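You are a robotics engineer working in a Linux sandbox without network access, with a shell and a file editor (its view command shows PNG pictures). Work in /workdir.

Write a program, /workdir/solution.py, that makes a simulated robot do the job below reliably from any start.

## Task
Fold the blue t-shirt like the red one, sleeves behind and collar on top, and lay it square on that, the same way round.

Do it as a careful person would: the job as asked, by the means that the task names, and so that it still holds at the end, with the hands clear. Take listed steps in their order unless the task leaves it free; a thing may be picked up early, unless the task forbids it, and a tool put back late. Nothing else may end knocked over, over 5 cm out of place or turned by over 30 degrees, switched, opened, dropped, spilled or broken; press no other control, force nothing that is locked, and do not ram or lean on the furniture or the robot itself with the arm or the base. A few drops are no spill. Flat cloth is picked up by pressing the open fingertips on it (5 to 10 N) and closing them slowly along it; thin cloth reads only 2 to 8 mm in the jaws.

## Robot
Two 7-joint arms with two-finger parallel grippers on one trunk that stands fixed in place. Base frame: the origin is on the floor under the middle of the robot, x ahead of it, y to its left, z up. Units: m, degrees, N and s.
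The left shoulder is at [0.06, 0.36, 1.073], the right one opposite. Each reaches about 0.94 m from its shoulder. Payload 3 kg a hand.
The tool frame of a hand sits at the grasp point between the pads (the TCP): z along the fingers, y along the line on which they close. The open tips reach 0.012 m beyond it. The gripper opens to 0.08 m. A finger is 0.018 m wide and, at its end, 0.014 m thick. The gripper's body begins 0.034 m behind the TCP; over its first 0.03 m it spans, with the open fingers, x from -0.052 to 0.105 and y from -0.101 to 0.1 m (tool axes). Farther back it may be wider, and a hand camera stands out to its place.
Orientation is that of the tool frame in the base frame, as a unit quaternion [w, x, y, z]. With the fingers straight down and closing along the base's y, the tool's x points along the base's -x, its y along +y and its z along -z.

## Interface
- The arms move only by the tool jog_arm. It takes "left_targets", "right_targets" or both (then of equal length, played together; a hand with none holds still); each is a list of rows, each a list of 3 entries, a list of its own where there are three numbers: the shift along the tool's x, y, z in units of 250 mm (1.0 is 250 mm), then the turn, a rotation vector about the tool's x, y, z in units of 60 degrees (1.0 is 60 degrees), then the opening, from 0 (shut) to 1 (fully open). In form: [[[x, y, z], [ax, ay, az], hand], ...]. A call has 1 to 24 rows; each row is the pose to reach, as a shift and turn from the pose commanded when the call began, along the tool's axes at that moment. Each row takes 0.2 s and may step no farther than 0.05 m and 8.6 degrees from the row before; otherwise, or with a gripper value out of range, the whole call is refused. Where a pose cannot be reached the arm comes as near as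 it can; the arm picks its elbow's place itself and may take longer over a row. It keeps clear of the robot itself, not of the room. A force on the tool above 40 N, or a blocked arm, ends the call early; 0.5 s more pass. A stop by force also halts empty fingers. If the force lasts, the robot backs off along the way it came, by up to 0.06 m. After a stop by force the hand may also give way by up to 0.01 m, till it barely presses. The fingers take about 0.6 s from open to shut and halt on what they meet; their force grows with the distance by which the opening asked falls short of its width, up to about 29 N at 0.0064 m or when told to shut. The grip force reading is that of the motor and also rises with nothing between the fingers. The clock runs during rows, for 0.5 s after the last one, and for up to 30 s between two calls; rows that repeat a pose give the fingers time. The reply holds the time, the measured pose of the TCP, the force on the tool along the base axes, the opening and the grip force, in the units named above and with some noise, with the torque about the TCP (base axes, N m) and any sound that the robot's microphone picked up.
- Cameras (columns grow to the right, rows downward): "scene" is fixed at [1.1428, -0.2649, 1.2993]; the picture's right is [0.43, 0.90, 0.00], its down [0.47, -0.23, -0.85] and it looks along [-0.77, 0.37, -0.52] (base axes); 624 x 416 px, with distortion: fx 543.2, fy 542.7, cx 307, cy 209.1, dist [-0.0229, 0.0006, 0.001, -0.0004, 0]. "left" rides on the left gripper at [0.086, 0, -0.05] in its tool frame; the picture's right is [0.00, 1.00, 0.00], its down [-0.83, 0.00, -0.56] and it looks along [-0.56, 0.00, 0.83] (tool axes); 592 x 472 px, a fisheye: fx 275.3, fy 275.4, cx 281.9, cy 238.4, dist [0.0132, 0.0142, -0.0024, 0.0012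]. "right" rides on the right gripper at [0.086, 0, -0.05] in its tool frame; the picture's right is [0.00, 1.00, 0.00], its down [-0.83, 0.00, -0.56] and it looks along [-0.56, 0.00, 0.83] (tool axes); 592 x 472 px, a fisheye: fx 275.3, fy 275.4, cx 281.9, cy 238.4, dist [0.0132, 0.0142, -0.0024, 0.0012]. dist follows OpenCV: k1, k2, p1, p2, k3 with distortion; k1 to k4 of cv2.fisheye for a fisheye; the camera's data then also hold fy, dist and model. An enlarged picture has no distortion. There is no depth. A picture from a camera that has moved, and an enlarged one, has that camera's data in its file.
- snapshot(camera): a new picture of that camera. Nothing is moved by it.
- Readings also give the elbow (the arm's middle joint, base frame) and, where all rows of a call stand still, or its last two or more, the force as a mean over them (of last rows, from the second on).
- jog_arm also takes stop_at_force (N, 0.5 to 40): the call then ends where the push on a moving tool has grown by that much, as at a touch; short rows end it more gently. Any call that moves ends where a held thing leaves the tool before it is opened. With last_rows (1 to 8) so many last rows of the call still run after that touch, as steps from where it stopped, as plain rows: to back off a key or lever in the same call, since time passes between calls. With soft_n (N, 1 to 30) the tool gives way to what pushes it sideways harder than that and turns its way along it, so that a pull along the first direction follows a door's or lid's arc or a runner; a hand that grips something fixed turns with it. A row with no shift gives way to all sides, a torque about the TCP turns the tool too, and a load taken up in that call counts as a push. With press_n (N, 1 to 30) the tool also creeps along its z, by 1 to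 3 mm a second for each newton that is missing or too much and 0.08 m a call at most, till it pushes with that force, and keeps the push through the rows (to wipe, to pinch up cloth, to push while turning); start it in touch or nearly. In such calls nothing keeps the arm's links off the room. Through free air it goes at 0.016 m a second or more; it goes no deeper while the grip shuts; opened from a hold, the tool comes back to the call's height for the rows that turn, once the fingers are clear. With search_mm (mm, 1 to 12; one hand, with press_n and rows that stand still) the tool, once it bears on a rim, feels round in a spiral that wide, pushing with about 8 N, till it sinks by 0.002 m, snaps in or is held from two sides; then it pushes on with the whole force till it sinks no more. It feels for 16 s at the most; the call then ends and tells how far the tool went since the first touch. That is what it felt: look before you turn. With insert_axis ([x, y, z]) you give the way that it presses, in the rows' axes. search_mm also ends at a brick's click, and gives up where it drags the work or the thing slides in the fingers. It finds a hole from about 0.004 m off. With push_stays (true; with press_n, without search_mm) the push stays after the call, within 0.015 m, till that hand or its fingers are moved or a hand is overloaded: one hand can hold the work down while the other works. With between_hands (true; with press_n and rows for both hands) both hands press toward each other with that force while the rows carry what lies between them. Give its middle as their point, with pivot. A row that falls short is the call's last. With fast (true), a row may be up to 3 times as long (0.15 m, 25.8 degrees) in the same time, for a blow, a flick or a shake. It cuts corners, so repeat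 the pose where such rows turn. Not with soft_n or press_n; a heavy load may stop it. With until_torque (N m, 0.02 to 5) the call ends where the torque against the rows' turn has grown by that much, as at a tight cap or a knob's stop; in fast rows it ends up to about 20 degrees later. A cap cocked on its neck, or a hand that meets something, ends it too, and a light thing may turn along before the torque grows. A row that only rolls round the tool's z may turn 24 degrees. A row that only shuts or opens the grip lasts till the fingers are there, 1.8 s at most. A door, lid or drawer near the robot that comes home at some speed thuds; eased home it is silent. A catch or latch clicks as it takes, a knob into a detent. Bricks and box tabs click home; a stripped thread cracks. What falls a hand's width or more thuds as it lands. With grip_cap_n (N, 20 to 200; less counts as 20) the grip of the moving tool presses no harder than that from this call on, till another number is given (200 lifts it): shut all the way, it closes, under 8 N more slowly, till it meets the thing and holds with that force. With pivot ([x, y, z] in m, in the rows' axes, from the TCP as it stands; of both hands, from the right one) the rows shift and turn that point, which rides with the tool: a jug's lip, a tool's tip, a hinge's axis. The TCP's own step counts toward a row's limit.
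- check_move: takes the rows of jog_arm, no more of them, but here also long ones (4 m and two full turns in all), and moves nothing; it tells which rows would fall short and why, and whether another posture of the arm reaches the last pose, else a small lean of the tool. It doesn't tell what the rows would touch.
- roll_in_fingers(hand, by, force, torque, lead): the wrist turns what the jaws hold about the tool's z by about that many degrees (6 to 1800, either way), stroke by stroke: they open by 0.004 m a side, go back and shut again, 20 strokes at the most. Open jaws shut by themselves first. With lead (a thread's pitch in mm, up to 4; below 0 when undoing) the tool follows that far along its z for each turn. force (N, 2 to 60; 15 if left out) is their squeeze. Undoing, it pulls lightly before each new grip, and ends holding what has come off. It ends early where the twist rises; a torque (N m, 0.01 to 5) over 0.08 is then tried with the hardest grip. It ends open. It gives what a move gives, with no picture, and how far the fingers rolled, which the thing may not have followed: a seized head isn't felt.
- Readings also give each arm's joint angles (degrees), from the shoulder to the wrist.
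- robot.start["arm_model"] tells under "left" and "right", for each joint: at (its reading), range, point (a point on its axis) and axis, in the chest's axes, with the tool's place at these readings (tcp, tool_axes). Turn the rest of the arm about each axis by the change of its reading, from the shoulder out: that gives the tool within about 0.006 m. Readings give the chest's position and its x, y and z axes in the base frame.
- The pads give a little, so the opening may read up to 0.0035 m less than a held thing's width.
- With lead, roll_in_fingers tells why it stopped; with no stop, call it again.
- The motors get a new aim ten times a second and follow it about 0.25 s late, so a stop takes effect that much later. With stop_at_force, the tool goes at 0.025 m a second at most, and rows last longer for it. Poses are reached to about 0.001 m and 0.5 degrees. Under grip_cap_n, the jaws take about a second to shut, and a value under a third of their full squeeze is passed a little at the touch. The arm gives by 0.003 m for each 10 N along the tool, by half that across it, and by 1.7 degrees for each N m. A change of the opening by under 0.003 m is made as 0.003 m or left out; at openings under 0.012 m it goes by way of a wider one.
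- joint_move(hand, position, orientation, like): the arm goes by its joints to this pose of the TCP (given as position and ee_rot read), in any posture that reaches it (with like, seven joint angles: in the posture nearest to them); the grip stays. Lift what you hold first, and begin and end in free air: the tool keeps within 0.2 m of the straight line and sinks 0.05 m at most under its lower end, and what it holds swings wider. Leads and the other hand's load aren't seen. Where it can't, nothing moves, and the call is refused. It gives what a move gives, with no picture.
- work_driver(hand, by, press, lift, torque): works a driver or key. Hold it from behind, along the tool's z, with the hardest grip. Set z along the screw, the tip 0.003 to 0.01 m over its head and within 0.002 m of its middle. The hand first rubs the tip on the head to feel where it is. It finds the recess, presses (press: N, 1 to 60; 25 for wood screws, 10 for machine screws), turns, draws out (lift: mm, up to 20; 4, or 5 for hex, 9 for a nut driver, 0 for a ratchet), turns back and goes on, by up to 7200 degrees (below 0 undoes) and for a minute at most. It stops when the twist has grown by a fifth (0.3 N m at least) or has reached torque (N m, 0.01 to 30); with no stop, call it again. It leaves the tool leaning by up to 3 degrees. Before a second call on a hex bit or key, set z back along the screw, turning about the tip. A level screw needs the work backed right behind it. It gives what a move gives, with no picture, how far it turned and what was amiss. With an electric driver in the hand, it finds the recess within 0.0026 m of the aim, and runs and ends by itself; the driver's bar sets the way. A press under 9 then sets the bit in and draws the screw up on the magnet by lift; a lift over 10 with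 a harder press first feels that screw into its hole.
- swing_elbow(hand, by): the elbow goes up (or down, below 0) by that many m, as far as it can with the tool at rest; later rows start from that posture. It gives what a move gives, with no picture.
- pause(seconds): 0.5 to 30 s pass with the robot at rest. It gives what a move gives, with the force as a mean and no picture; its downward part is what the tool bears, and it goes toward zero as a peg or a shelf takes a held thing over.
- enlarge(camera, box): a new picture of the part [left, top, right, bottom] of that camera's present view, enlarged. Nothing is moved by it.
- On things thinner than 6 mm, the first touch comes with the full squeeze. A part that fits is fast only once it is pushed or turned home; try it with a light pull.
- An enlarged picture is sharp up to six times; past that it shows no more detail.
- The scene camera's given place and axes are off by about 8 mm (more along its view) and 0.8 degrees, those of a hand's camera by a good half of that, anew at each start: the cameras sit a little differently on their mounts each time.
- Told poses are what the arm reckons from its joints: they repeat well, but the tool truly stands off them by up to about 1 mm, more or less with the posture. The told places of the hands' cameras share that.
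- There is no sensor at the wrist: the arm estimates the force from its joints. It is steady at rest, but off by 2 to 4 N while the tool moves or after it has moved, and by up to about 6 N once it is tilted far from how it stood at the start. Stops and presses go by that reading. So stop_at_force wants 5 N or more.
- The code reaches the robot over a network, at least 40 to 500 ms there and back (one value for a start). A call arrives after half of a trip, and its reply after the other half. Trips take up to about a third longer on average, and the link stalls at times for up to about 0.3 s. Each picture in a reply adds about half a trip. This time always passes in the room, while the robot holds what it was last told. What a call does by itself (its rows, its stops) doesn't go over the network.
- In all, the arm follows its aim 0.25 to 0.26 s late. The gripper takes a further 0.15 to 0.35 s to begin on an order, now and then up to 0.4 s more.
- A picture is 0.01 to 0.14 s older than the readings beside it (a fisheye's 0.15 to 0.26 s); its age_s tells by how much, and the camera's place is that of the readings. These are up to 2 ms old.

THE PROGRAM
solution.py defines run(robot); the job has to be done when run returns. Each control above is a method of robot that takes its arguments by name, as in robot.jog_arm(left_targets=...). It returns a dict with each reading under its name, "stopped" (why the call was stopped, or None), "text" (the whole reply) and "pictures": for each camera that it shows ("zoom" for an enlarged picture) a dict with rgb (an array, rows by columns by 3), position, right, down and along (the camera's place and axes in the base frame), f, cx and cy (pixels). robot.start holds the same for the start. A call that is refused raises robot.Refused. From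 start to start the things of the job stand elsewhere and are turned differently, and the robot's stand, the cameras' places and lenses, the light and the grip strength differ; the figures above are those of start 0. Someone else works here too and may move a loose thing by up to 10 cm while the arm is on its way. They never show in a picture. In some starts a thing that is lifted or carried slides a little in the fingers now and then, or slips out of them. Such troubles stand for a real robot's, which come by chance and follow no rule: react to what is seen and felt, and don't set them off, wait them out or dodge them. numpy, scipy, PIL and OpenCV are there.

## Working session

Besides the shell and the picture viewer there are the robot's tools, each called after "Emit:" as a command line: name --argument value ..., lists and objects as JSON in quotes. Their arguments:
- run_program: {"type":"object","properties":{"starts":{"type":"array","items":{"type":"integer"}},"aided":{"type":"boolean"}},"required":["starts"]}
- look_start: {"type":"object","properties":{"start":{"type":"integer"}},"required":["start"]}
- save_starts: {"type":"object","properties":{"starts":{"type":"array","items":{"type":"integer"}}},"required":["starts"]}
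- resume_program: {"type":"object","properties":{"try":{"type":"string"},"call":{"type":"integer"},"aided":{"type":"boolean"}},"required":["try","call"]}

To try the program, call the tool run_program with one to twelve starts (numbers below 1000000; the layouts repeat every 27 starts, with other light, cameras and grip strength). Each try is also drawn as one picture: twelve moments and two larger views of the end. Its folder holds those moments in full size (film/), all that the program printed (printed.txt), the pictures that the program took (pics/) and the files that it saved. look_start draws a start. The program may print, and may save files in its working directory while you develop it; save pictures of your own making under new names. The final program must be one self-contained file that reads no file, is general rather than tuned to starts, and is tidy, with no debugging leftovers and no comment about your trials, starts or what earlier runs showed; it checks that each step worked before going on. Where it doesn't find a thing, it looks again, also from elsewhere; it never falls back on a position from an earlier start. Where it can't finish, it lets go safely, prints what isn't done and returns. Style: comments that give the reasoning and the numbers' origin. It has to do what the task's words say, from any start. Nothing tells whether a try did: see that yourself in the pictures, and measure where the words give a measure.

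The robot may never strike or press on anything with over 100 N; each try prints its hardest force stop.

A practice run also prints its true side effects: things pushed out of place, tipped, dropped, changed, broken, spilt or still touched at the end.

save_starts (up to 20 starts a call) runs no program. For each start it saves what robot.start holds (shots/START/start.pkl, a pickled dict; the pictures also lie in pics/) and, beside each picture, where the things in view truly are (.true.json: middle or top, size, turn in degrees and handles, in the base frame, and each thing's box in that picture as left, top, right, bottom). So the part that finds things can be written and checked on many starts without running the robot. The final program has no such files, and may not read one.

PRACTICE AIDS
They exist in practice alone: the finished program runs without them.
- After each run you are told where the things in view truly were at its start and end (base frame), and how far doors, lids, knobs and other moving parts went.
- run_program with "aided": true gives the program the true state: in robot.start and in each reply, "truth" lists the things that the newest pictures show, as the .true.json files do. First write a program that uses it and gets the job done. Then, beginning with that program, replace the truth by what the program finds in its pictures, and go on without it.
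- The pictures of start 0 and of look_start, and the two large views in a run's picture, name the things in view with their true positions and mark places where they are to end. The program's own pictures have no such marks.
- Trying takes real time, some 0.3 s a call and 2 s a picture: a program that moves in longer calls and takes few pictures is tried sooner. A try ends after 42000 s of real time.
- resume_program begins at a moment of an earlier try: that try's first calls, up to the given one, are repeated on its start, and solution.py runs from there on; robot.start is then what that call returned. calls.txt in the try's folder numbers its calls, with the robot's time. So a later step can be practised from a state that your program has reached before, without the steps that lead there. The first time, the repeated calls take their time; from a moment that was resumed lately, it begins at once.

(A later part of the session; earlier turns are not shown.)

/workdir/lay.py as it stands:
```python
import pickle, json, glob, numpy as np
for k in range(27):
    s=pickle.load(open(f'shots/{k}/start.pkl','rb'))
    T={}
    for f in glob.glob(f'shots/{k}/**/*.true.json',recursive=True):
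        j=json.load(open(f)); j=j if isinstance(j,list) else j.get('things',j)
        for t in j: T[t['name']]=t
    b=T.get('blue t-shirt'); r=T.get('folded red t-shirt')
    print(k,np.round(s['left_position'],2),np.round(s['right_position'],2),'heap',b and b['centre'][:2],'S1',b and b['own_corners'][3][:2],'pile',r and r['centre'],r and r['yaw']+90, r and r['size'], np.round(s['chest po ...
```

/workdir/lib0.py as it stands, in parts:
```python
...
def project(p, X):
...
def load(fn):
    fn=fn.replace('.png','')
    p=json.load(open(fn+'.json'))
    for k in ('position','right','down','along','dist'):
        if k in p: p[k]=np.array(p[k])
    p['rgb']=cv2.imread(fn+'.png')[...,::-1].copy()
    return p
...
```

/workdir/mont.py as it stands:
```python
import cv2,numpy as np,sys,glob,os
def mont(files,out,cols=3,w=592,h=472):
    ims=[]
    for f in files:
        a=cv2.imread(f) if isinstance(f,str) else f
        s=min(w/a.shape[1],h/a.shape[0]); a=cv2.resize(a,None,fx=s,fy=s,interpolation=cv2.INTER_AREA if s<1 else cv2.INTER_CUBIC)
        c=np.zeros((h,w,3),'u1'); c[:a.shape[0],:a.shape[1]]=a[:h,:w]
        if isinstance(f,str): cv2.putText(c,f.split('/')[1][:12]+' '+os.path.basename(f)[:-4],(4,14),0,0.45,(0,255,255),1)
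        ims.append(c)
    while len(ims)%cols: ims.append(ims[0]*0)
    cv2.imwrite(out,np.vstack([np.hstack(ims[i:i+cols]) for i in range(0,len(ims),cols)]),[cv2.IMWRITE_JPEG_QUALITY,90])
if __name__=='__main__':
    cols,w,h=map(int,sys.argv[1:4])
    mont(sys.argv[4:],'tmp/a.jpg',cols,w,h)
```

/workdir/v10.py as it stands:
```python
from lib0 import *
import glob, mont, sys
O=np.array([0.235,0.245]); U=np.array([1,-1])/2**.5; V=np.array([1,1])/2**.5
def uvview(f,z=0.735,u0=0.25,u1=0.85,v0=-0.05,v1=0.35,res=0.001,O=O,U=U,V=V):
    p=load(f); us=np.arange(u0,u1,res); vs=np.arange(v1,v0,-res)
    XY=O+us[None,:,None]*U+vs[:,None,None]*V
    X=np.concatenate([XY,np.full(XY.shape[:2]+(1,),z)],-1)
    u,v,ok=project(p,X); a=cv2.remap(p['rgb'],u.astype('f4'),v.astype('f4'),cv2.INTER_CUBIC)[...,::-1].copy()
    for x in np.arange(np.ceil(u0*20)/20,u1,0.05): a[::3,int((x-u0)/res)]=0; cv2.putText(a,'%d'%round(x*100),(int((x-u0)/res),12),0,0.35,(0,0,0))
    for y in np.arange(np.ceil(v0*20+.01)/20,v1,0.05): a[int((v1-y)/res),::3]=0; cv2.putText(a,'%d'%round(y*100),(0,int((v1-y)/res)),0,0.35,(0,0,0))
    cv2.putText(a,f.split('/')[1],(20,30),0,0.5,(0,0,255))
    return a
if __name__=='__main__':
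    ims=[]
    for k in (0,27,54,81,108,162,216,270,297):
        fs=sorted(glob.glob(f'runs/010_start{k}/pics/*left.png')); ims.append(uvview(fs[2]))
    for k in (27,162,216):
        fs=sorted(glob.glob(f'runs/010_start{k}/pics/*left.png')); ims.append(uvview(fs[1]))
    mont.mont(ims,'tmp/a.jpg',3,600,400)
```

```bash
cd /workdir && python3 lay.py && ls runs | head -80 && ls runs/010_start27 runs/010_start27/pics && cat runs/010_start27/log.txt && cat shots/0/pics/*scene*.true.json 2>/dev/null | head -80
```

```text
0 [0.62 0.23 1.08] [ 0.61 -0.2   1.05] heap [0.666, -0.018] S1 [0.545, 0.006] pile [0.528, 0.227, 0.761] 29.0 [0.189, 0.229, 0.021] [0.   0.   1.07]
1 [0.48 0.22 0.98] [ 0.64 -0.23  1.08] heap [0.62, -0.026] S1 [0.507, 0.022] pile [0.416, 0.213, 0.761] 38.0 [0.189, 0.229, 0.021] [-0.   -0.    1.07]
2 [0.6  0.22 1.08] [ 0.51 -0.27  1.01] heap [0.701, -0.114] S1 [0.6, -0.044] pile [0.499, 0.156, 0.761] 37.0 [0.189, 0.229, 0.021] [0.   0.   1.07]
3 [0.57 0.23 1.  ] [ 0.61 -0.32  1.01] heap [0.634, -0.046] S1 [0.512, -0.035] pile [0.5, 0.188, 0.761] 32.0 [0.189, 0.229, 0.021] [0.   0.   1.07]
4 [0.52 0.17 1.  ] [ 0.5  -0.22  1.  ] heap [0.556, 0.009] S1 [0.445, 0.063] pile [0.47, 0.283, 0.761] 75.0 [0.189, 0.229, 0.021] [-0.   -0.    1.07]
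5 [ 0.6  -0.04  1.04] [ 0.34 -0.52  1.07] heap [0.446, -0.419] S1 [0.45, -0.296] pile [0.445, -0.12, 0.761] -9.0 [0.189, 0.229, 0.021] [-0.    0.    1.07]
6 [0.57 0.16 1.08] [ 0.49 -0.35  1.07] heap [0.699, -0.142] S1 [0.585, -0.093] pile [0.498, 0.1, 0.761] 25.0 [0.189, 0.229, 0.021] [0.   0.   1.07]
7 [0.62 0.27 0.99] [ 0.54 -0.18  1.08] heap [0.717, 0.09] S1 [0.658, 0.198] pile [0.781, 0.405, 0.761] -7.0 [0.189, 0.229, 0.021] [-0.   -0.    1.07]
8 [0.51 0.18 1.06] [ 0.49 -0.23  1.04] heap [0.661, 0.014] S1 [0.538, 0.02] pile [0.512, 0.266, 0.761] 25.0 [0.189, 0.229, 0.021] [0.   0.   1.07]
9 [0.5  0.15 1.06] [ 0.57 -0.31  1.05] heap [0.592, -0.077] S1 [0.497, 0.001] pile [0.409, 0.202, 0.761] 56.0 [0.189, 0.229, 0.021] [-0.   -0.    1.07]
10 [0.51 0.25 1.  ] [ 0.57 -0.17  1.08] heap [0.634, -0.008] S1 [0.528, 0.054] pile [0.473, 0.329, 0.761] 41.0 [0.189, 0.229, 0.021] [-0.    0.    1.07]
11 [0.54 0.22 1.04] [ 0.54 -0.21  1.  ] heap [0.683, -0.051] S1 [0.565, -0.014] pile [0.485, 0.229, 0.761] 64.0 [0.189, 0.229, 0.021] [-0.    0.    1.07]
12 [0.66 0.22 1.08] [ 0.58 -0.28  1.03] heap [0.719, -0.076] S1 [0.63, 0.009] pile [0.563, 0.093, 0.761] 44.0 [0.189, 0.229, 0.021] [-0.   -0.    1.07]
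13 [0.58 0.29 1.04] [ 0.54 -0.17  1.02] heap [0.683, 0.032] S1 [0.566, 0.071] pile [0.468, 0.246, 0.761] 54.0 [0.189, 0.229, 0.021] [-0.    0.    1.07]
14 [0.54 0.17 1.07] [ 0.47 -0.23  1.08] heap [0.673, -0.081] S1 [0.554, -0.047] pile [0.442, 0.159, 0.761] 70.0 [0.189, 0.229, 0.021] [-0.   -0.    1.07]
15 [ 0.48 -0.03  1.09] [ 0.33 -0.46  1.09] heap [0.479, -0.429] S1 [0.44, -0.312] pile [0.494, -0.092, 0.761] -3.0 [0.189, 0.229, 0.021] [-0.   -0.    1.07]
16 [0.67 0.17 1.05] [ 0.44 -0.29  1.  ] heap [0.645, -0.087] S1 [0.546, -0.014] pile [0.496, 0.188, 0.761] 48.0 [0.189, 0.229, 0.021] [0.   0.   1.07]
17 [0.55 0.22 1.02] [ 0.64 -0.16  1.01] heap [0.629, 0.071] S1 [0.525, 0.137] pile [0.461, 0.3, 0.761] 65.0 [0.189, 0.229, 0.021] [ 0.   -0.    1.07]
18 [0.57 0.19 1.02] [ 0.6  -0.34  1.02] heap [0.683, -0.067] S1 [0.561, -0.052] pile [0.482, 0.248, 0.761] 48.0 [0.189, 0.229, 0.021] [ 0.   -0.    1.07]
19 [ 0.48 -0.04  1.01] [ 0.41 -0.53  1.01] heap [0.421, -0.431] S1 [0.401, -0.31] pile [0.542, -0.147, 0.761] 8.0 [0.189, 0.229, 0.021] [-0.   -0.    1.07]
20 [0.56 0.36 1.07] [ 0.58 -0.17  1.04] heap [0.658, 0.077] S1 [0.577, 0.169] pile [0.516, 0.403, 0.761] 36.0 [0.189, 0.229, 0.021] [-0.    0.    1.07]
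21 [0.57 0.15 1.06] [ 0.51 -0.32  1.09] heap [0.623, -0.1] S1 [0.513, -0.044] pile [0.488, 0.189, 0.761] 52.0 [0.189, 0.229, 0.021] [-0.    0.    1.07]
22 [0.51 0.19 1.06] [ 0.5  -0.23  1.  ] heap [0.659, -0.005] S1 [0.558, 0.065] pile [0.524, 0.224, 0.761] 64.0 [0.189, 0.229, 0.021] [ 0.   -0.    1.07]
23 [0.51 0.21 1.  ] [ 0.5  -0.27  1.03] heap [0.623, -0.079] S1 [0.509, -0.032] pile [0.443, 0.183, 0.761] 59.0 [0.189, 0.229, 0.021] [0.   0.   1.07]
24 [0.49 0.16 1.06] [ 0.6  -0.28  1.09] heap [0.647, 0.007] S1 [0.543, 0.073] pile [0.517, 0.221, 0.761] 49.0 [0.189, 0.229, 0.021] [0.   0.   1.07]
25 [0.6  0.33 1.05] [ 0.53 -0.2   1.03] heap [0.713, 0.083] S1 [0.603, 0.138] pile [0.503, 0.29, 0.761] 32.0 [0.189, 0.229, 0.021] [0.   0.   1.07]
26 [0.67 0.15 1.09] [ 0.54 -0.36  1.05] heap [0.649, -0.069] S1 [0.53, -0.041] pile [0.491, 0.155, 0.761] 49.0 [0.189, 0.229, 0.021] [-0.    0.    1.07]
002_start1
004_start0
005_start0
006_start0
006_start27
006_start54
006_start81
007_start0
007_start108
007_start135
007_start162
007_start189
007_start216
007_start243
007_start27
007_start270
007_start297
007_start54
007_start81
008_start0
008_start108
008_start135
008_start162
008_start189
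008_start216
008_start243
008_start27
008_start270
008_start297
008_start54
008_start81
009_start0
010_start0
010_start108
010_start135
010_start162
010_start189
010_start216
010_start243
010_start27
010_start270
010_start297
010_start54
010_start81
011_start28
011_start29
011_start30
011_start31
011_start32
011_start33
011_start34
011_start35
011_start36
011_start37
011_start38
011_start39
012_start0
012_start27
012_start54
013_start0
013_start27
013_start54
runs/010_start27:
calls.txt
film
film.png
log.txt
pics
printed.txt
solution.py

runs/010_start27/pics:
000_left.json
000_left.png
000_right.json
000_right.png
000_scene.json
000_scene.png
009_right.json
009_right.png
011_right.json
011_right.png
013_right.json
013_right.png
017_scene.json
017_scene.png
019_scene.json
019_scene.png
024_left.json
024_left.png
025_scene.json
025_scene.png
033_scene.json
033_scene.png
035_scene.json
035_scene.png
039_left.json
039_left.png
040_scene.json
040_scene.png
043_left.json
043_left.png
050_scene.json
050_scene.png
052_scene.json
052_scene.png
054_scene.json
054_scene.png
059_left.json
059_left.png
060_scene.json
060_scene.png
{'name': 'folded red t-shirt', 'centre': [0.528, 0.227, 0.761], 'size': [0.189, 0.229, 0.021], 'yaw': -61.0, 'tilt': 0, 'foot_top_z': [0.751, 0.772]}
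[    4] t=5.1 path  l:[0.552, 0.0, 0.85] Fz1.5 w0.0479 r:[0.47, -0.301, 1.05] Fz2.8 w0.0799 
[   16] t=6.5 path  l:[0.552, -0.001, 0.752] Fz1.5 w0.0479 r:[0.47, -0.301, 1.05] Fz1.6 w0.0799 
[   33] t=7.4 press l:[0.552, -0.0, 0.747] Fz2.4 w0.0479 r:[0.47, -0.301, 1.05] Fz2.3 w0.0799 
[  178] t=13.2 pinch l:[0.552, -0.0, 0.745] Fz5.6 w0.003 r:[0.47, -0.301, 1.05] Fz2.2 w0.0799 
[  309] t=18.3 path  l:[0.462, 0.078, 1.448] Fz1.0 w0.003 r:[0.47, -0.301, 1.05] Fz1.3 w0.0799 
    pics/009_right.png [[0.476, 0.043, 1.095], [0.458, 0.086, 0.943], [0.505, 0.001, 0.986], [0.463, 0.084, 1.438]] [0.523, 0.1, 1.214] 0.14 1.447
[  339] t=20.0 path  l:[0.462, 0.078, 1.448] Fz1.3 w0.003 r:[0.505, -0.129, 1.0] Fz1.7 w0.0799 
    pics/011_right.png [[0.475, 0.049, 1.095], [0.447, 0.082, 0.943], [0.488, 0.011, 0.984], [0.462, 0.084, 1.438]] [0.523, 0.103, 1.214] 0.14 1.447
[  370] t=21.6 path  l:[0.462, 0.078, 1.448] Fz0.2 w0.003 r:[0.488, 0.012, 0.998] Fz1.6 w0.0799 
    pics/013_right.png [[0.472, 0.053, 1.094], [0.443, 0.084, 0.943], [0.492, 0.023, 0.984], [0.463, 0.085, 1.438]] [0.524, 0.105, 1.214] 0.13 1.446
[  406] t=23.5 hand l:[0.462, 0.079, 1.448] Fz0.1 w0.003 r:[0.488, 0.012, 0.998] Fz1.9 w0.0023 
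[  512] t=27.8 path  l:[0.414, -0.019, 1.16] Fz1.6 w0.003 r:[0.728, -0.333, 1.161] Fz-0.2 w0.0023 
    pics/017_scene.png [[0.495, -0.108, 0.824], [0.699, -0.321, 0.858], [0.739, -0.344, 1.146], [0.41, -0.014, 1.15]] [0.6, -0.156, 1.042] 0.18 1.18
[  591] t=31.1 path  l:[0.585, 0.151, 0.812] Fz2.5 w0.003 r:[0.897, -0.163, 0.776] Fz-0.6 w0.0023 
    pics/019_scene.png [[0.491, -0.067, 0.615], [0.696, -0.279, 0.622], [0.914, -0.171, 0.764], [0.581, 0.156, 0.802]] [0.688, -0.053, 0.732] 0.56 0.81
[  627] t=32.5 hand l:[0.585, 0.151, 0.811] Fz2.2 w0.0403 r:[0.896, -0.162, 0.773] Fz-0.2 w0.0403 
[  659] t=33.9 path  l:[0.584, 0.152, 0.911] Fz1.1 w0.0403 r:[0.866, -0.163, 0.874] Fz0.1 w0.0403 
[  678] t=36.4 path  l:[0.621, 0.02, 1.05] Fz1.3 w0.0799 r:[0.601, -0.35, 1.001] Fz0.4 w0.0799 
    pics/024_left.png [[0.495, -0.064, 0.61], [0.704, -0.271, 0.617], [0.893, -0.195, 0.737], [0.572, 0.145, 0.76]] [0.688, -0.055, 0.732] 0.55 0.764
    pics/025_scene.png [[0.495, -0.064, 0.61], [0.704, -0.271, 0.617], [0.893, -0.195, 0.737], [0.572, 0.145, 0.76]] [0.688, -0.055, 0.732] 0.55 0.764
   UV {'H1': [0.402, -0.035], 'H2': [0.697, -0.033], 'S1': [0.309, 0.168], 'S2': [0.776, 0.154]} [0.532 0.108]
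[  683] t=39.7 path  l:[0.581, -0.002, 0.822] Fz0.8 w0.032 r:[0.765, -0.187, 0.818] Fz0.5 w0.032 
[  691] t=40.8 path  l:[0.581, -0.002, 0.751] Fz0.5 w0.032 r:[0.765, -0.185, 0.753] Fz0.5 w0.032 
[  711] t=41.8 press l:[0.582, -0.002, 0.746] Fz7.8 w0.032 r:[0.765, -0.186, 0.745] Fz4.0 w0.032 
[  865] t=47.5 pinch l:[0.581, -0.002, 0.746] Fz5.7 w0.0043 r:[0.765, -0.186, 0.745] Fz6.8 w0.004 
[  944] t=50.9 path  l:[0.694, 0.168, 0.989] Fz0.4 w0.0043 r:[0.881, -0.017, 0.986] Fz-0.2 w0.0036 
    pics/033_scene.png [[0.672, 0.173, 0.773], [0.887, -0.035, 0.768], [0.922, -0.06, 0.84], [0.672, 0.192, 0.83]] [0.791, 0.09, 0.771] 0.14 0.987
[ 1024] t=54.1 path  l:[0.523, -0.002, 0.752] Fz1.7 w0.0043 r:[0.709, -0.187, 0.752] Fz0.9 w0.0036 
    pics/035_scene.png [[0.647, 0.16, 0.732], [0.873, -0.06, 0.732], [0.828, -0.14, 0.731], [0.596, 0.14, 0.74]] [0.763, 0.062, 0.737] 0.51 0.777
[ 1053] t=55.4 hand l:[0.526, 0.001, 0.755] Fz9.0 w0.0231 r:[0.71, -0.186, 0.754] Fz4.4 w0.0234 
[ 1065] t=56.7 path  l:[0.511, -0.023, 0.864] Fz1.7 w0.0244 r:[0.692, -0.204, 0.865] Fz0.7 w0.0238 
[ 1067] t=58.6 path  l:[0.62, 0.02, 1.049] Fz0.6 w0.0799 r:[0.6, -0.351, 1.0] Fz-0.2 w0.0799 
    pics/039_left.png [[0.647, 0.16, 0.732], [0.873, -0.06, 0.732], [0.828, -0.14, 0.731], [0.597, 0.141, 0.74]] [0.763, 0.062, 0.737] 0.52 0.778
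    pics/040_scene.png [[0.647, 0.16, 0.732], [0.873, -0.06, 0.732], [0.828, -0.14, 0.731], [0.597, 0.141, 0.74]] [0.763, 0.062, 0.737] 0.52 0.778
   UV {'H1': [0.351, 0.231], 'H2': [0.667, 0.235], 'S1': [0.33, 0.182], 'S2': [0.692, 0.147]} [0.503 0.244]
[ 1071] t=61.2 path  l:[0.696, 0.118, 0.85] Fz0.7 w0.0399 r:[0.54, -0.04, 0.851] Fz0.9 w0.0399 
[ 1072] t=62.7 path  l:[0.678, 0.099, 0.822] Fz1.8 w0.0399 r:[0.558, -0.017, 0.821] Fz0.0 w0.0399 
    pics/043_left.png [[0.647, 0.16, 0.732], [0.873, -0.06, 0.732], [0.828, -0.14, 0.731], [0.597, 0.141, 0.74]] [0.763, 0.062, 0.737] 0.52 0.778
[ 1085] t=63.9 path  l:[0.676, 0.098, 0.755] Fz0.8 w0.0399 r:[0.559, -0.019, 0.756] Fz1.1 w0.0399 
[ 1108] t=64.9 press l:[0.676, 0.098, 0.75] Fz2.1 w0.0399 r:[0.559, -0.019, 0.75] Fz1.9 w0.0399 
[ 1273] t=70.7 pinch l:[0.676, 0.098, 0.748] Fz5.8 w0.0066 r:[0.56, -0.018, 0.748] Fz5.8 w0.0046 
[ 1397] t=75.7 path  l:[0.564, 0.305, 1.139] Fz-0.3 w0.0066 r:[0.421, 0.223, 1.14] Fz-0.6 w0.0043 
    pics/050_scene.png [[0.58, 0.32, 1.072], [0.569, 0.323, 0.881], [0.525, 0.253, 0.811], [0.498, 0.297, 0.993]] [0.597, 0.313, 1.057] 0.1 1.144
[ 1489] t=78.9 path  l:[0.638, 0.175, 0.961] Fz0.9 w0.0066 r:[0.49, 0.093, 0.962] Fz0.8 w0.0043 
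    pics/052_scene.png [[0.655, 0.188, 0.893], [0.593, 0.263, 0.775], [0.524, 0.254, 0.773], [0.571, 0.164, 0.815]] [0.67, 0.185, 0.878] 0.16 0.965
[ 1576] t=81.3 path  l:[0.547, 0.337, 0.796] Fz0.5 w0.0063 r:[0.4, 0.256, 0.796] Fz0.9 w0.0043 
    pics/054_scene.png [[0.599, 0.294, 0.774], [0.592, 0.267, 0.773], [0.524, 0.254, 0.772], [0.559, 0.191, 0.79]] [0.613, 0.283, 0.778] 0.26 0.827
[ 1636] t=83.4 hand l:[0.546, 0.337, 0.796] Fz0.9 w0.0281 r:[0.4, 0.257, 0.796] Fz0.3 w0.0281 
[ 1665] t=84.3 path  l:[0.537, 0.372, 0.86] Fz-0.2 w0.0281 r:[0.377, 0.282, 0.852] Fz-0.5 w0.0281  right hand out of reach, approached as far as the arm can: row 2 (row 2: the arm would meet the other arm; short by 0.008 m and 0.0 degrees)
[ 1670] t=87.3 path  l:[0.53, 0.23, 1.021] Fz1.8 w0.0799 r:[0.595, -0.352, 1.0] Fz1.0 w0.0799 
    pics/059_left.png [[0.598, 0.293, 0.773], [0.592, 0.267, 0.773], [0.524, 0.254, 0.772], [0.559, 0.19, 0.79]] [0.613, 0.282, 0.777] 0.27 0.823
    pics/060_scene.png [[0.598, 0.293, 0.773], [0.592, 0.267, 0.773], [0.524, 0.254, 0.772], [0.559, 0.19, 0.79]] [0.613, 0.282, 0.777] 0.27 0.823
   UV {'H1': [0.223, 0.291], 'H2': [0.237, 0.268], 'S1': [0.268, 0.19], 'S2': [0.198, 0.211]} [0.241 0.293]
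{"time_s": 0.0, "things": [{"name": "blue t-shirt", "centre": [0.666, -0.018, 0.752], "corners": [[0.621, -0.121, 0.745], [0.748, -0.066, 0.746], [0.696, 0.089, 0.74], [0.538, -0.003, 0.735]], "top_z": 0.795, "own_corners": [[0.659, -0.073, 0.733], [0.663, -0.012, 0.732], [0.736, -0.023, 0.731], [0.545, 0.006, 0.732]], "lies_open": 0.22, "neck": [0.661, 0.039, 0.732], "box": [244, 280, 401, 397]}, {"name": "folded red t-shirt", "centre": [0.528, 0.227, 0.761], "size": [0.189, 0.229, 0.021], "yaw": -61.0, "tilt": 0, "foot_top_z": [0.751, 0.772], "box": [338, 199, 485, 289]}, {"name": "folded white t-shirt", "centre": [0.534, 0.229, 0.74], "size": [0.189, 0.229, 0.021], "yaw": -62.0, "tilt": 0, "foot_top_z": [0.728, 0.752], "box": [340, 244, 485, 299]}]}
```

View /workdir/start0/pics/000_scene.png

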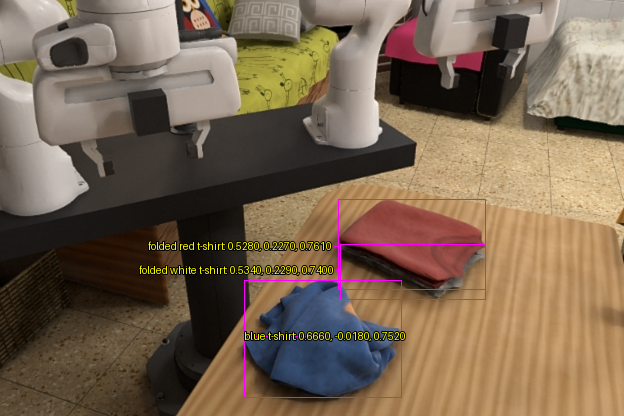

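View /workdir/runs/010_start27/film.png

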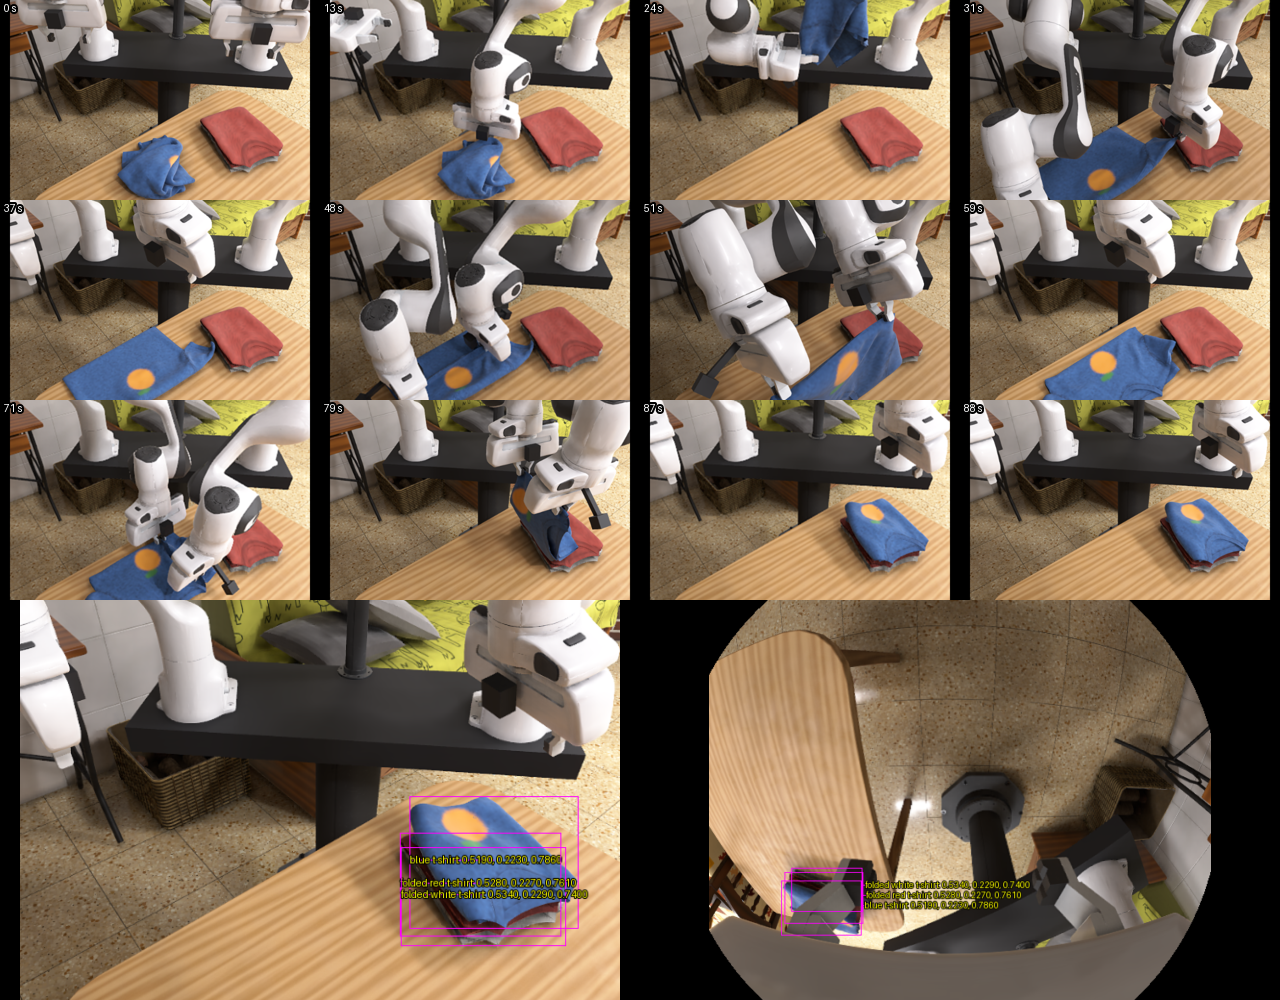

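```bash
cd /workdir && ls runs/011_start28/pics/*.png && cat runs/011_start28/solution.py && cat v11.py v11b.py && cat fitc.py && python3 mont.py 3 560 440 runs/010_start27/pics/{009_right,011_right,013_right,024_left,039_left,059_left}.png
```

```text
runs/011_start28/pics/000_left.png
runs/011_start28/pics/000_right.png
runs/011_start28/pics/000_scene.png
runs/011_start28/pics/002_left.png
runs/011_start28/pics/003_right.png
runs/011_start28/pics/005_left.png
runs/011_start28/pics/006_right.png
runs/011_start28/pics/011_left.png
runs/011_start28/pics/015_right.png
runs/011_start28/pics/017_right.png
import sys
sys.path.insert(0,'/workdir')
from ex import *
from lib0 import project, ortho
def masks(rgb):
    a=rgb.astype('f4')+8; r,g,b=a[...,0],a[...,1],a[...,2]
    return (b>1.35*r)&(b>1.1*g), (r>1.6*g)&(b>0.75*g)
def spots(pics):
    out=[]
    for i in (0,1):
        m=sum(masks(ortho(p,0.76,res=0.005))[i].astype(int) for p in pics)
        m=cv2.GaussianBlur(m.astype('f4'),(0,0),10); r,c=np.unravel_index(m.argmax(),m.shape)
        out.append(np.array([1.3-r*0.005,0.9-c*0.005]))
    return out
def view(h,xy,z,yaw,lean=-25):
    xy=np.array(xy,float)
    while True:
        R=orient(yaw,lean); p=np.array([*xy,z])-R@[0.086,0,-0.05]
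        if stretch(h,p,R)<0.69: return (p,yaw,R,1)
        xy-=0.01*(xy-SH[h][:2])/np.linalg.norm(xy-SH[h][:2]); lean=min(lean+2,0)
@guarded
def run(robot):
    b=Bot(robot)
    heap,pile=spots(list(robot.start['pictures'].values())); say(heap,pile)
    mid=(heap+pile)/2; d=(pile-heap)/np.linalg.norm(pile-heap)
    goto(b,left=view('left',mid+d*0.2-[0.06,0],1.25,ang(pile-SH['left'][:2])),right=view('right',mid-d*0.2-[0.06,0],1.25,ang(heap-SH['right'][:2]))); b.log('')
    b.snap('left','right')
    goto(b,left=view('left',pile,1.08,ang(pile-SH['left'][:2]),-30),right=view('right',mid-d*0.3-[0.06,0],1.2,0)); b.snap('left','right')
    goto(b,right=view('right',[0.45,-0.65],1.2,0))
    goto(b,left=view('left',heap,1.08,ang(heap-SH['left'][:2]),-30)); b.snap('left')
    goto(b,left=view('left',[0.45,0.6],1.2,0))
    goto(b,right=view('right',pile,1.08,ang(pile-SH['right'][:2]),-30)); b.snap('right')
    goto(b,right=view('right',heap,1.08,ang(heap-SH['right'][:2]),-30)); b.snap('right')
from lib0 import *
import glob, mont
ims=[]
for k in range(28,40):
    fs=sorted(glob.glob(f'runs/011_start{k}/pics/*.png'))[3:]
    a=[ortho(load(f),0.728,1.25,0.1,0.8,-0.85,0.0035)[...,::-1] for f in fs[:2]]
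    if k in (28,32,34,39,36,33): ims+=a
mont.mont(ims,'tmp/a.jpg',4,472,330)
from v10 import *
S={28:([0.62,-0.026],[0.507,0.022],[0.416,0.213],38),32:([0.446,-0.419],[0.45,-0.296],[0.445,-0.12],-9),39:([0.719,-0.076],[0.63,0.009],[0.563,0.093],44),33:([0.699,-0.142],[0.585,-0.093],[0.498,0.1],25)}
ims=[]
for j,z in ((4,0.732),(6,0.732),(2,0.764)):
  for k,(c,s,p,a) in S.items():
    fs=sorted(glob.glob(f'runs/011_start{k}/pics/*.png'))[3:]
    c=np.array(c); d=c-np.array(s); d/=np.linalg.norm(d)
    if j==2: c=np.array(p); d=np.array([np.sin(np.radians(a)),-np.cos(np.radians(a))])
    ims.append(uvview(fs[j],z,-0.17,0.17,-0.17,0.17,0.0008,c,d,np.array([-d[1],d[0]])))
mont.mont(ims,'tmp/a.jpg',4,425,425)
import pickle,numpy as np
from ex import *
from scipy.optimize import differential_evolution
D=[]
for k in (0,27,54):
    for a,c,ll,lr,t,r in pickle.load(open(f'runs/013_start{k}/chk.pkl','rb')):
        pl,pr=np.array(r['left_position']),np.array(r['right_position']); s=np.linalg.norm(pl-pr)
        txt=r['text']+str(r['stopped']); blocked='other arm' in txt
        if not blocked and s>0.125: continue
        D.append((pl,quat2R(r['left_ee_rot']),pr,quat2R(r['right_ee_rot']),blocked,a,s,ll,lr,t,c,r['left_elbow'],r['right_elbow']))
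print(len(D),sum(d[4] for d in D))
def pts(h,p,R,bul):
    z=R[:,2]; w7=p-0.207*z; e=w7-SH[h]; e=e-(e@z)*z; e/=np.linalg.norm(e); W=w7-0.088*e
    f=SH[h]-W; f[2]+=0.25; f/=np.linalg.norm(f); sd=np.cross(z,e)
    return np.array([p-0.08*z,w7,W,W+bul*sd,W+0.12*f+bul*sd*0.7,W+0.22*f])
def gap(d,x):
    A=pts('left',d[0],d[1],x[0]);B=pts('right',d[2],d[3],x[0]); r=x[1:]
    return (np.linalg.norm(A[:,None]-B[None],axis=2)-r[:,None]-r[None]).min()
def cost(x): return sum((g if d[4] else 0) if (g:=gap(d,x))>0 else (-g*0.3 if d[4] else -g) for d in D)
res=differential_evolution(cost,[(-0.12,0.12)]+[(0.02,0.1)]*6,maxiter=25,popsize=8,seed=1,polish=False); x=res.x; print(x.round(3),res.fun)
g=np.array([gap(d,x) for d in D]); bl=np.array([d[4] for d in D])
print('blocked',np.percentile(g[bl],[5,25,50,75,90,100]).round(3),'free',np.percentile(g[~bl],[0,10,25,50]).round(3))
for d,gg in zip(D,g):
    if d[4] and gg>0.025: print(round(gg,3),np.round(d[5:10],2),d[10].round(2),np.round(d[11],2),np.round(d[12],2))
```

View /workdir/tmp/a.jpg

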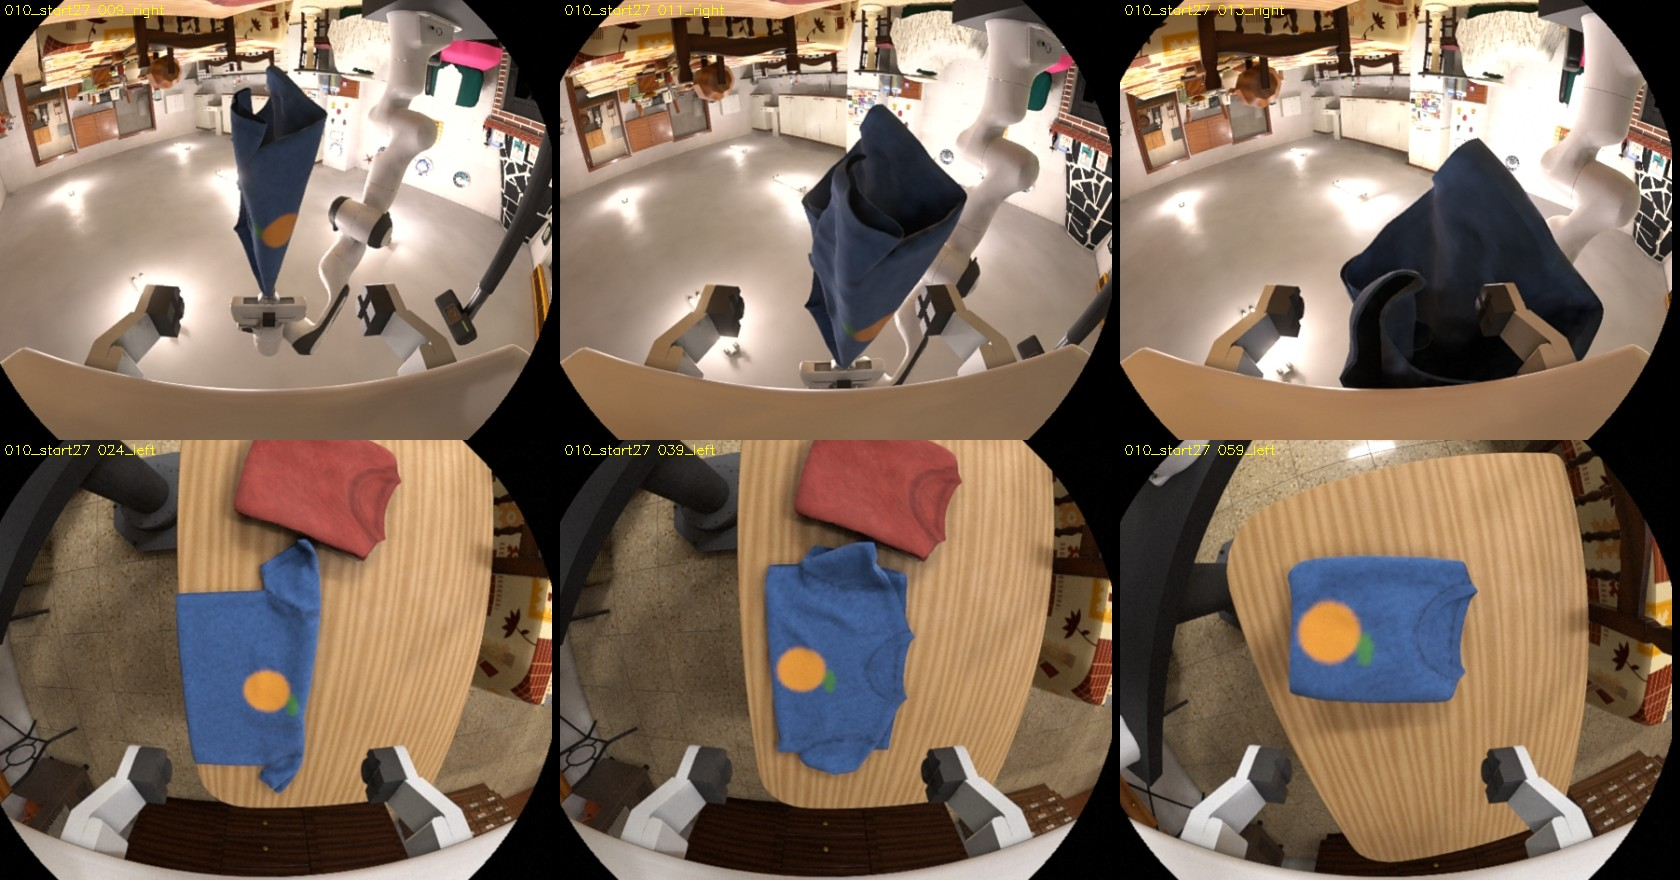

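```bash
cd /workdir && python3 v11.py && cp tmp/a.jpg tmp/b.jpg && python3 v11b.py && cp tmp/a.jpg tmp/c.jpg
```

```text
(no output)
```

View /workdir/tmp/b.jpg

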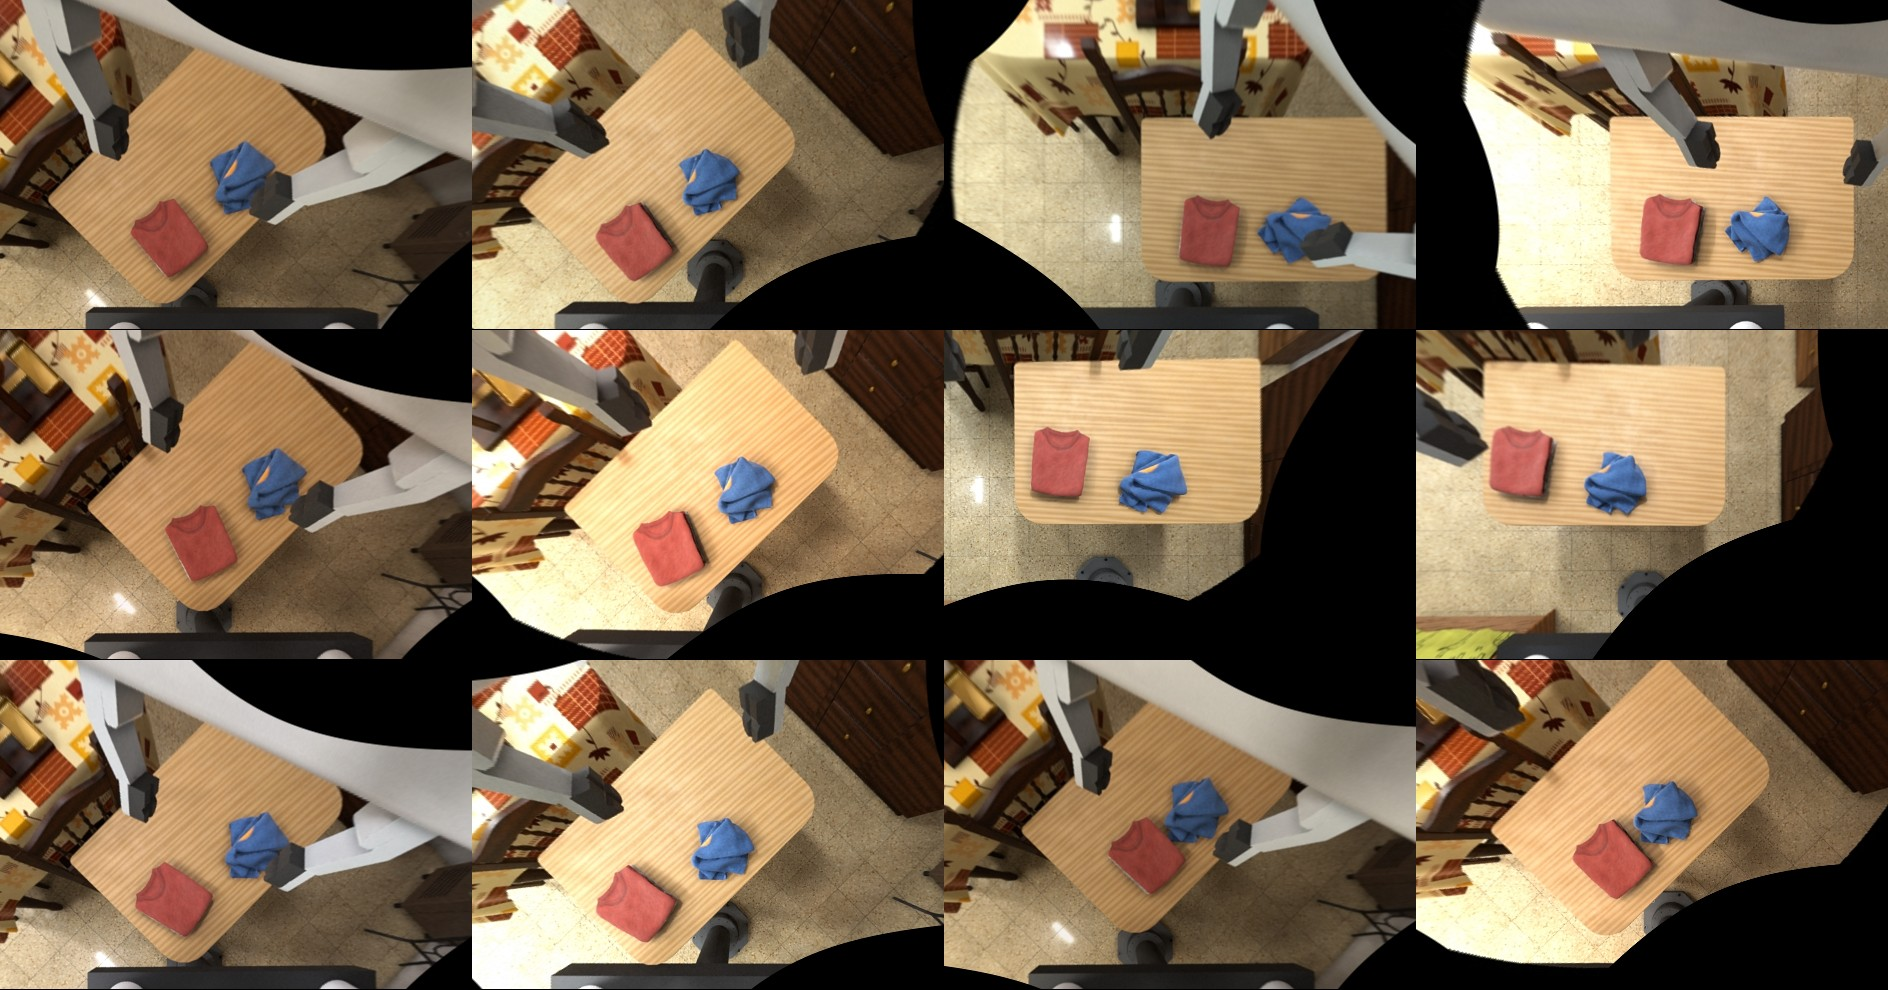

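View /workdir/tmp/c.jpg

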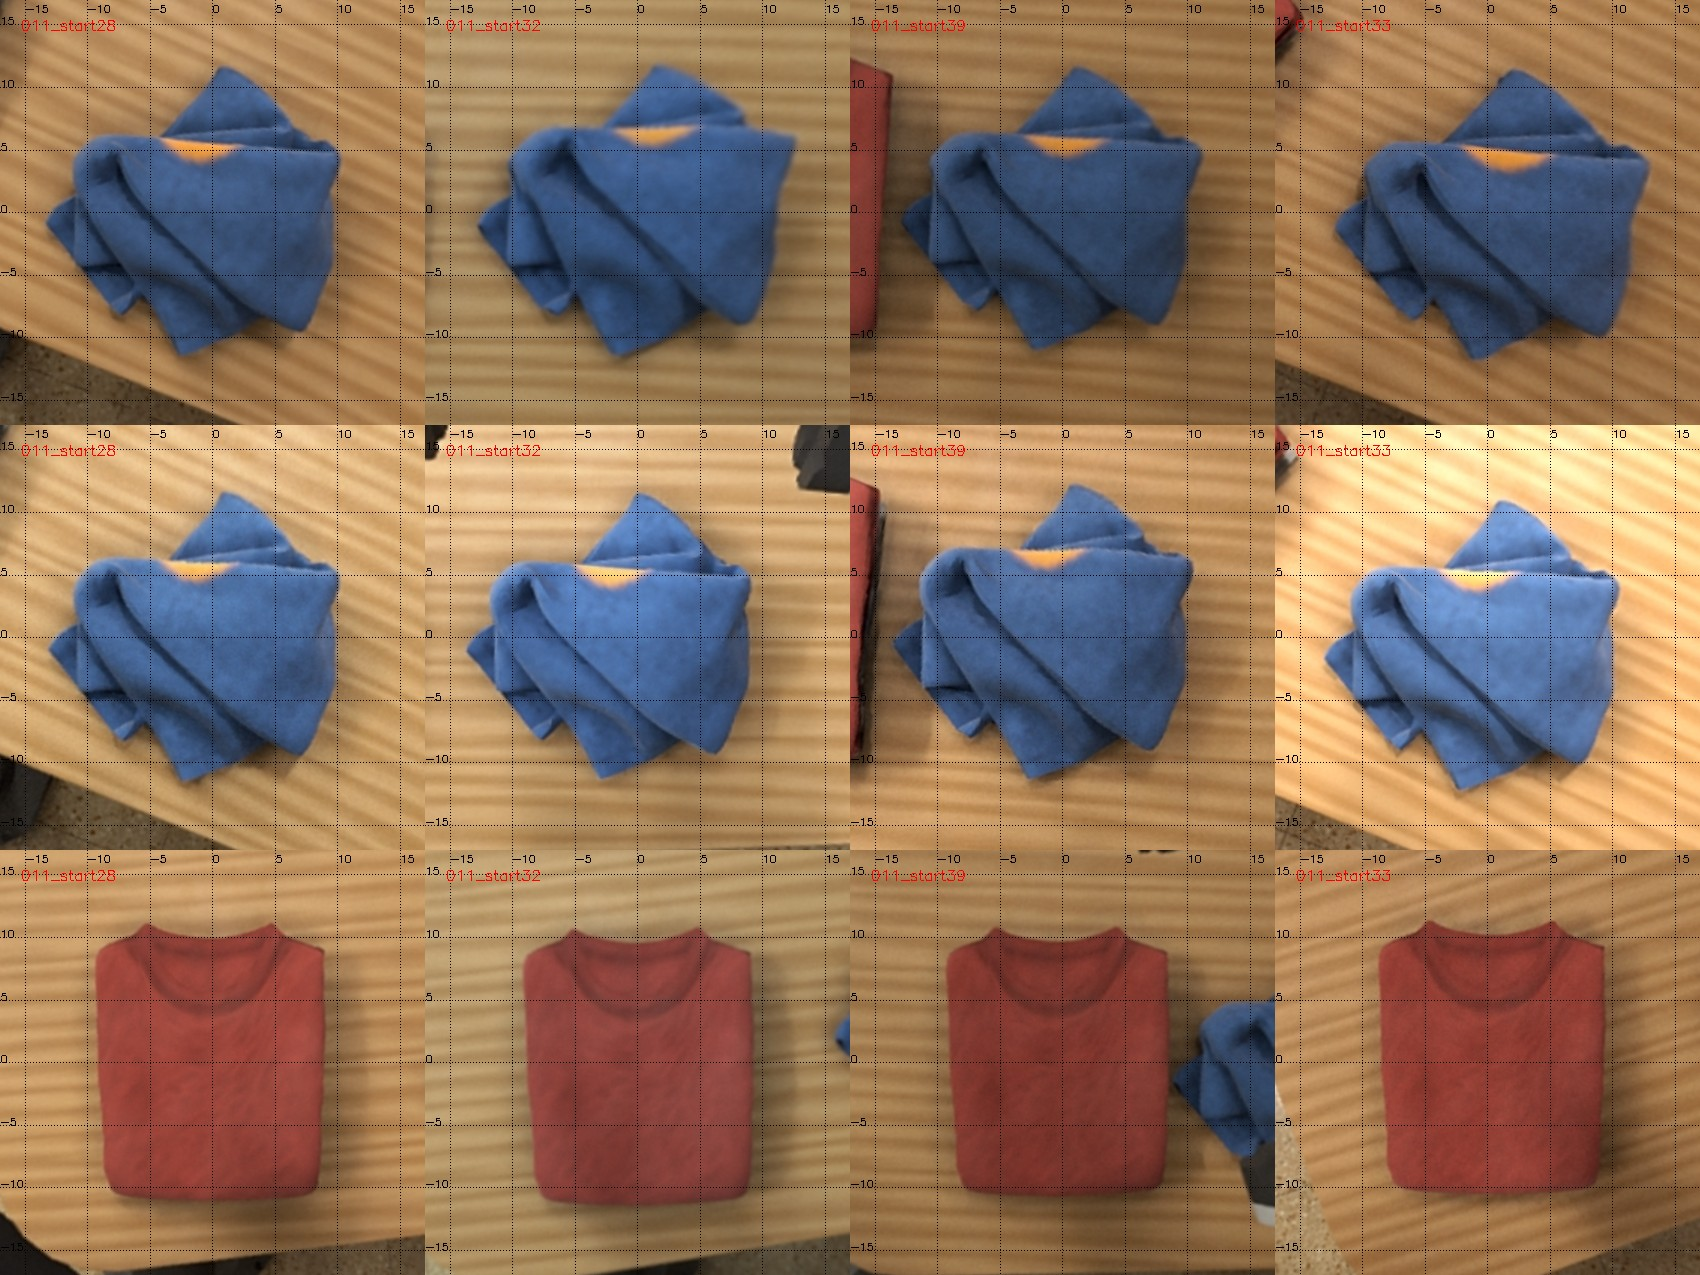

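```bash
cd /workdir && for k in 0 27 54 81 108 135 162 189 216 243 270 297; do echo $k $(grep "left.png" runs/010_start$k/log.txt | awk '{print $(NF-1),$NF}' | tr '\n' '|'); done; python3 - <<'E'
import glob,cv2,mont
ims=[]
for k in (0,27,54,81,108,162,216,243,270,297):
    fs=sorted(glob.glob(f'runs/010_start{k}/pics/*scene.png'))
    a=cv2.imread(fs[-1]); import numpy as np
    from lib0 import *
    p=load(fs[-1]); u,v,_=project(p,np.array([0.528,0.227,0.78])); u=int(u);v=int(v)
    ims.append(a[max(0,v-80):v+80,u-110:u+110])
mont.mont(ims,'tmp/a.jpg',4,440,320)
E
```

```text
0 0.55 0.764|0.53 0.78|0.53 0.78|0.32 0.818|
27 0.55 0.764|0.52 0.778|0.52 0.778|0.27 0.823|
54 0.55 0.76|0.54 0.785|0.54 0.785|0.17 0.849|
81 0.57 0.774|0.51 0.781|0.51 0.781|0.27 0.814|
108 0.65 0.779|0.51 0.773|0.51 0.773|
135 0.56 0.771|
162 0.58 0.763|0.52 0.784|0.52 0.784|0.3 0.826|
189 0.56 0.761|
216 0.58 0.763|0.52 0.778|0.52 0.778|0.29 0.811|
243 0.55 0.763|0.52 0.78|0.52 0.78|0.28 0.818|
270 0.56 0.769|0.52 0.78|0.52 0.78|0.28 0.813|
297 0.55 0.766|0.53 0.768|0.53 0.768|0.25 0.829|
```

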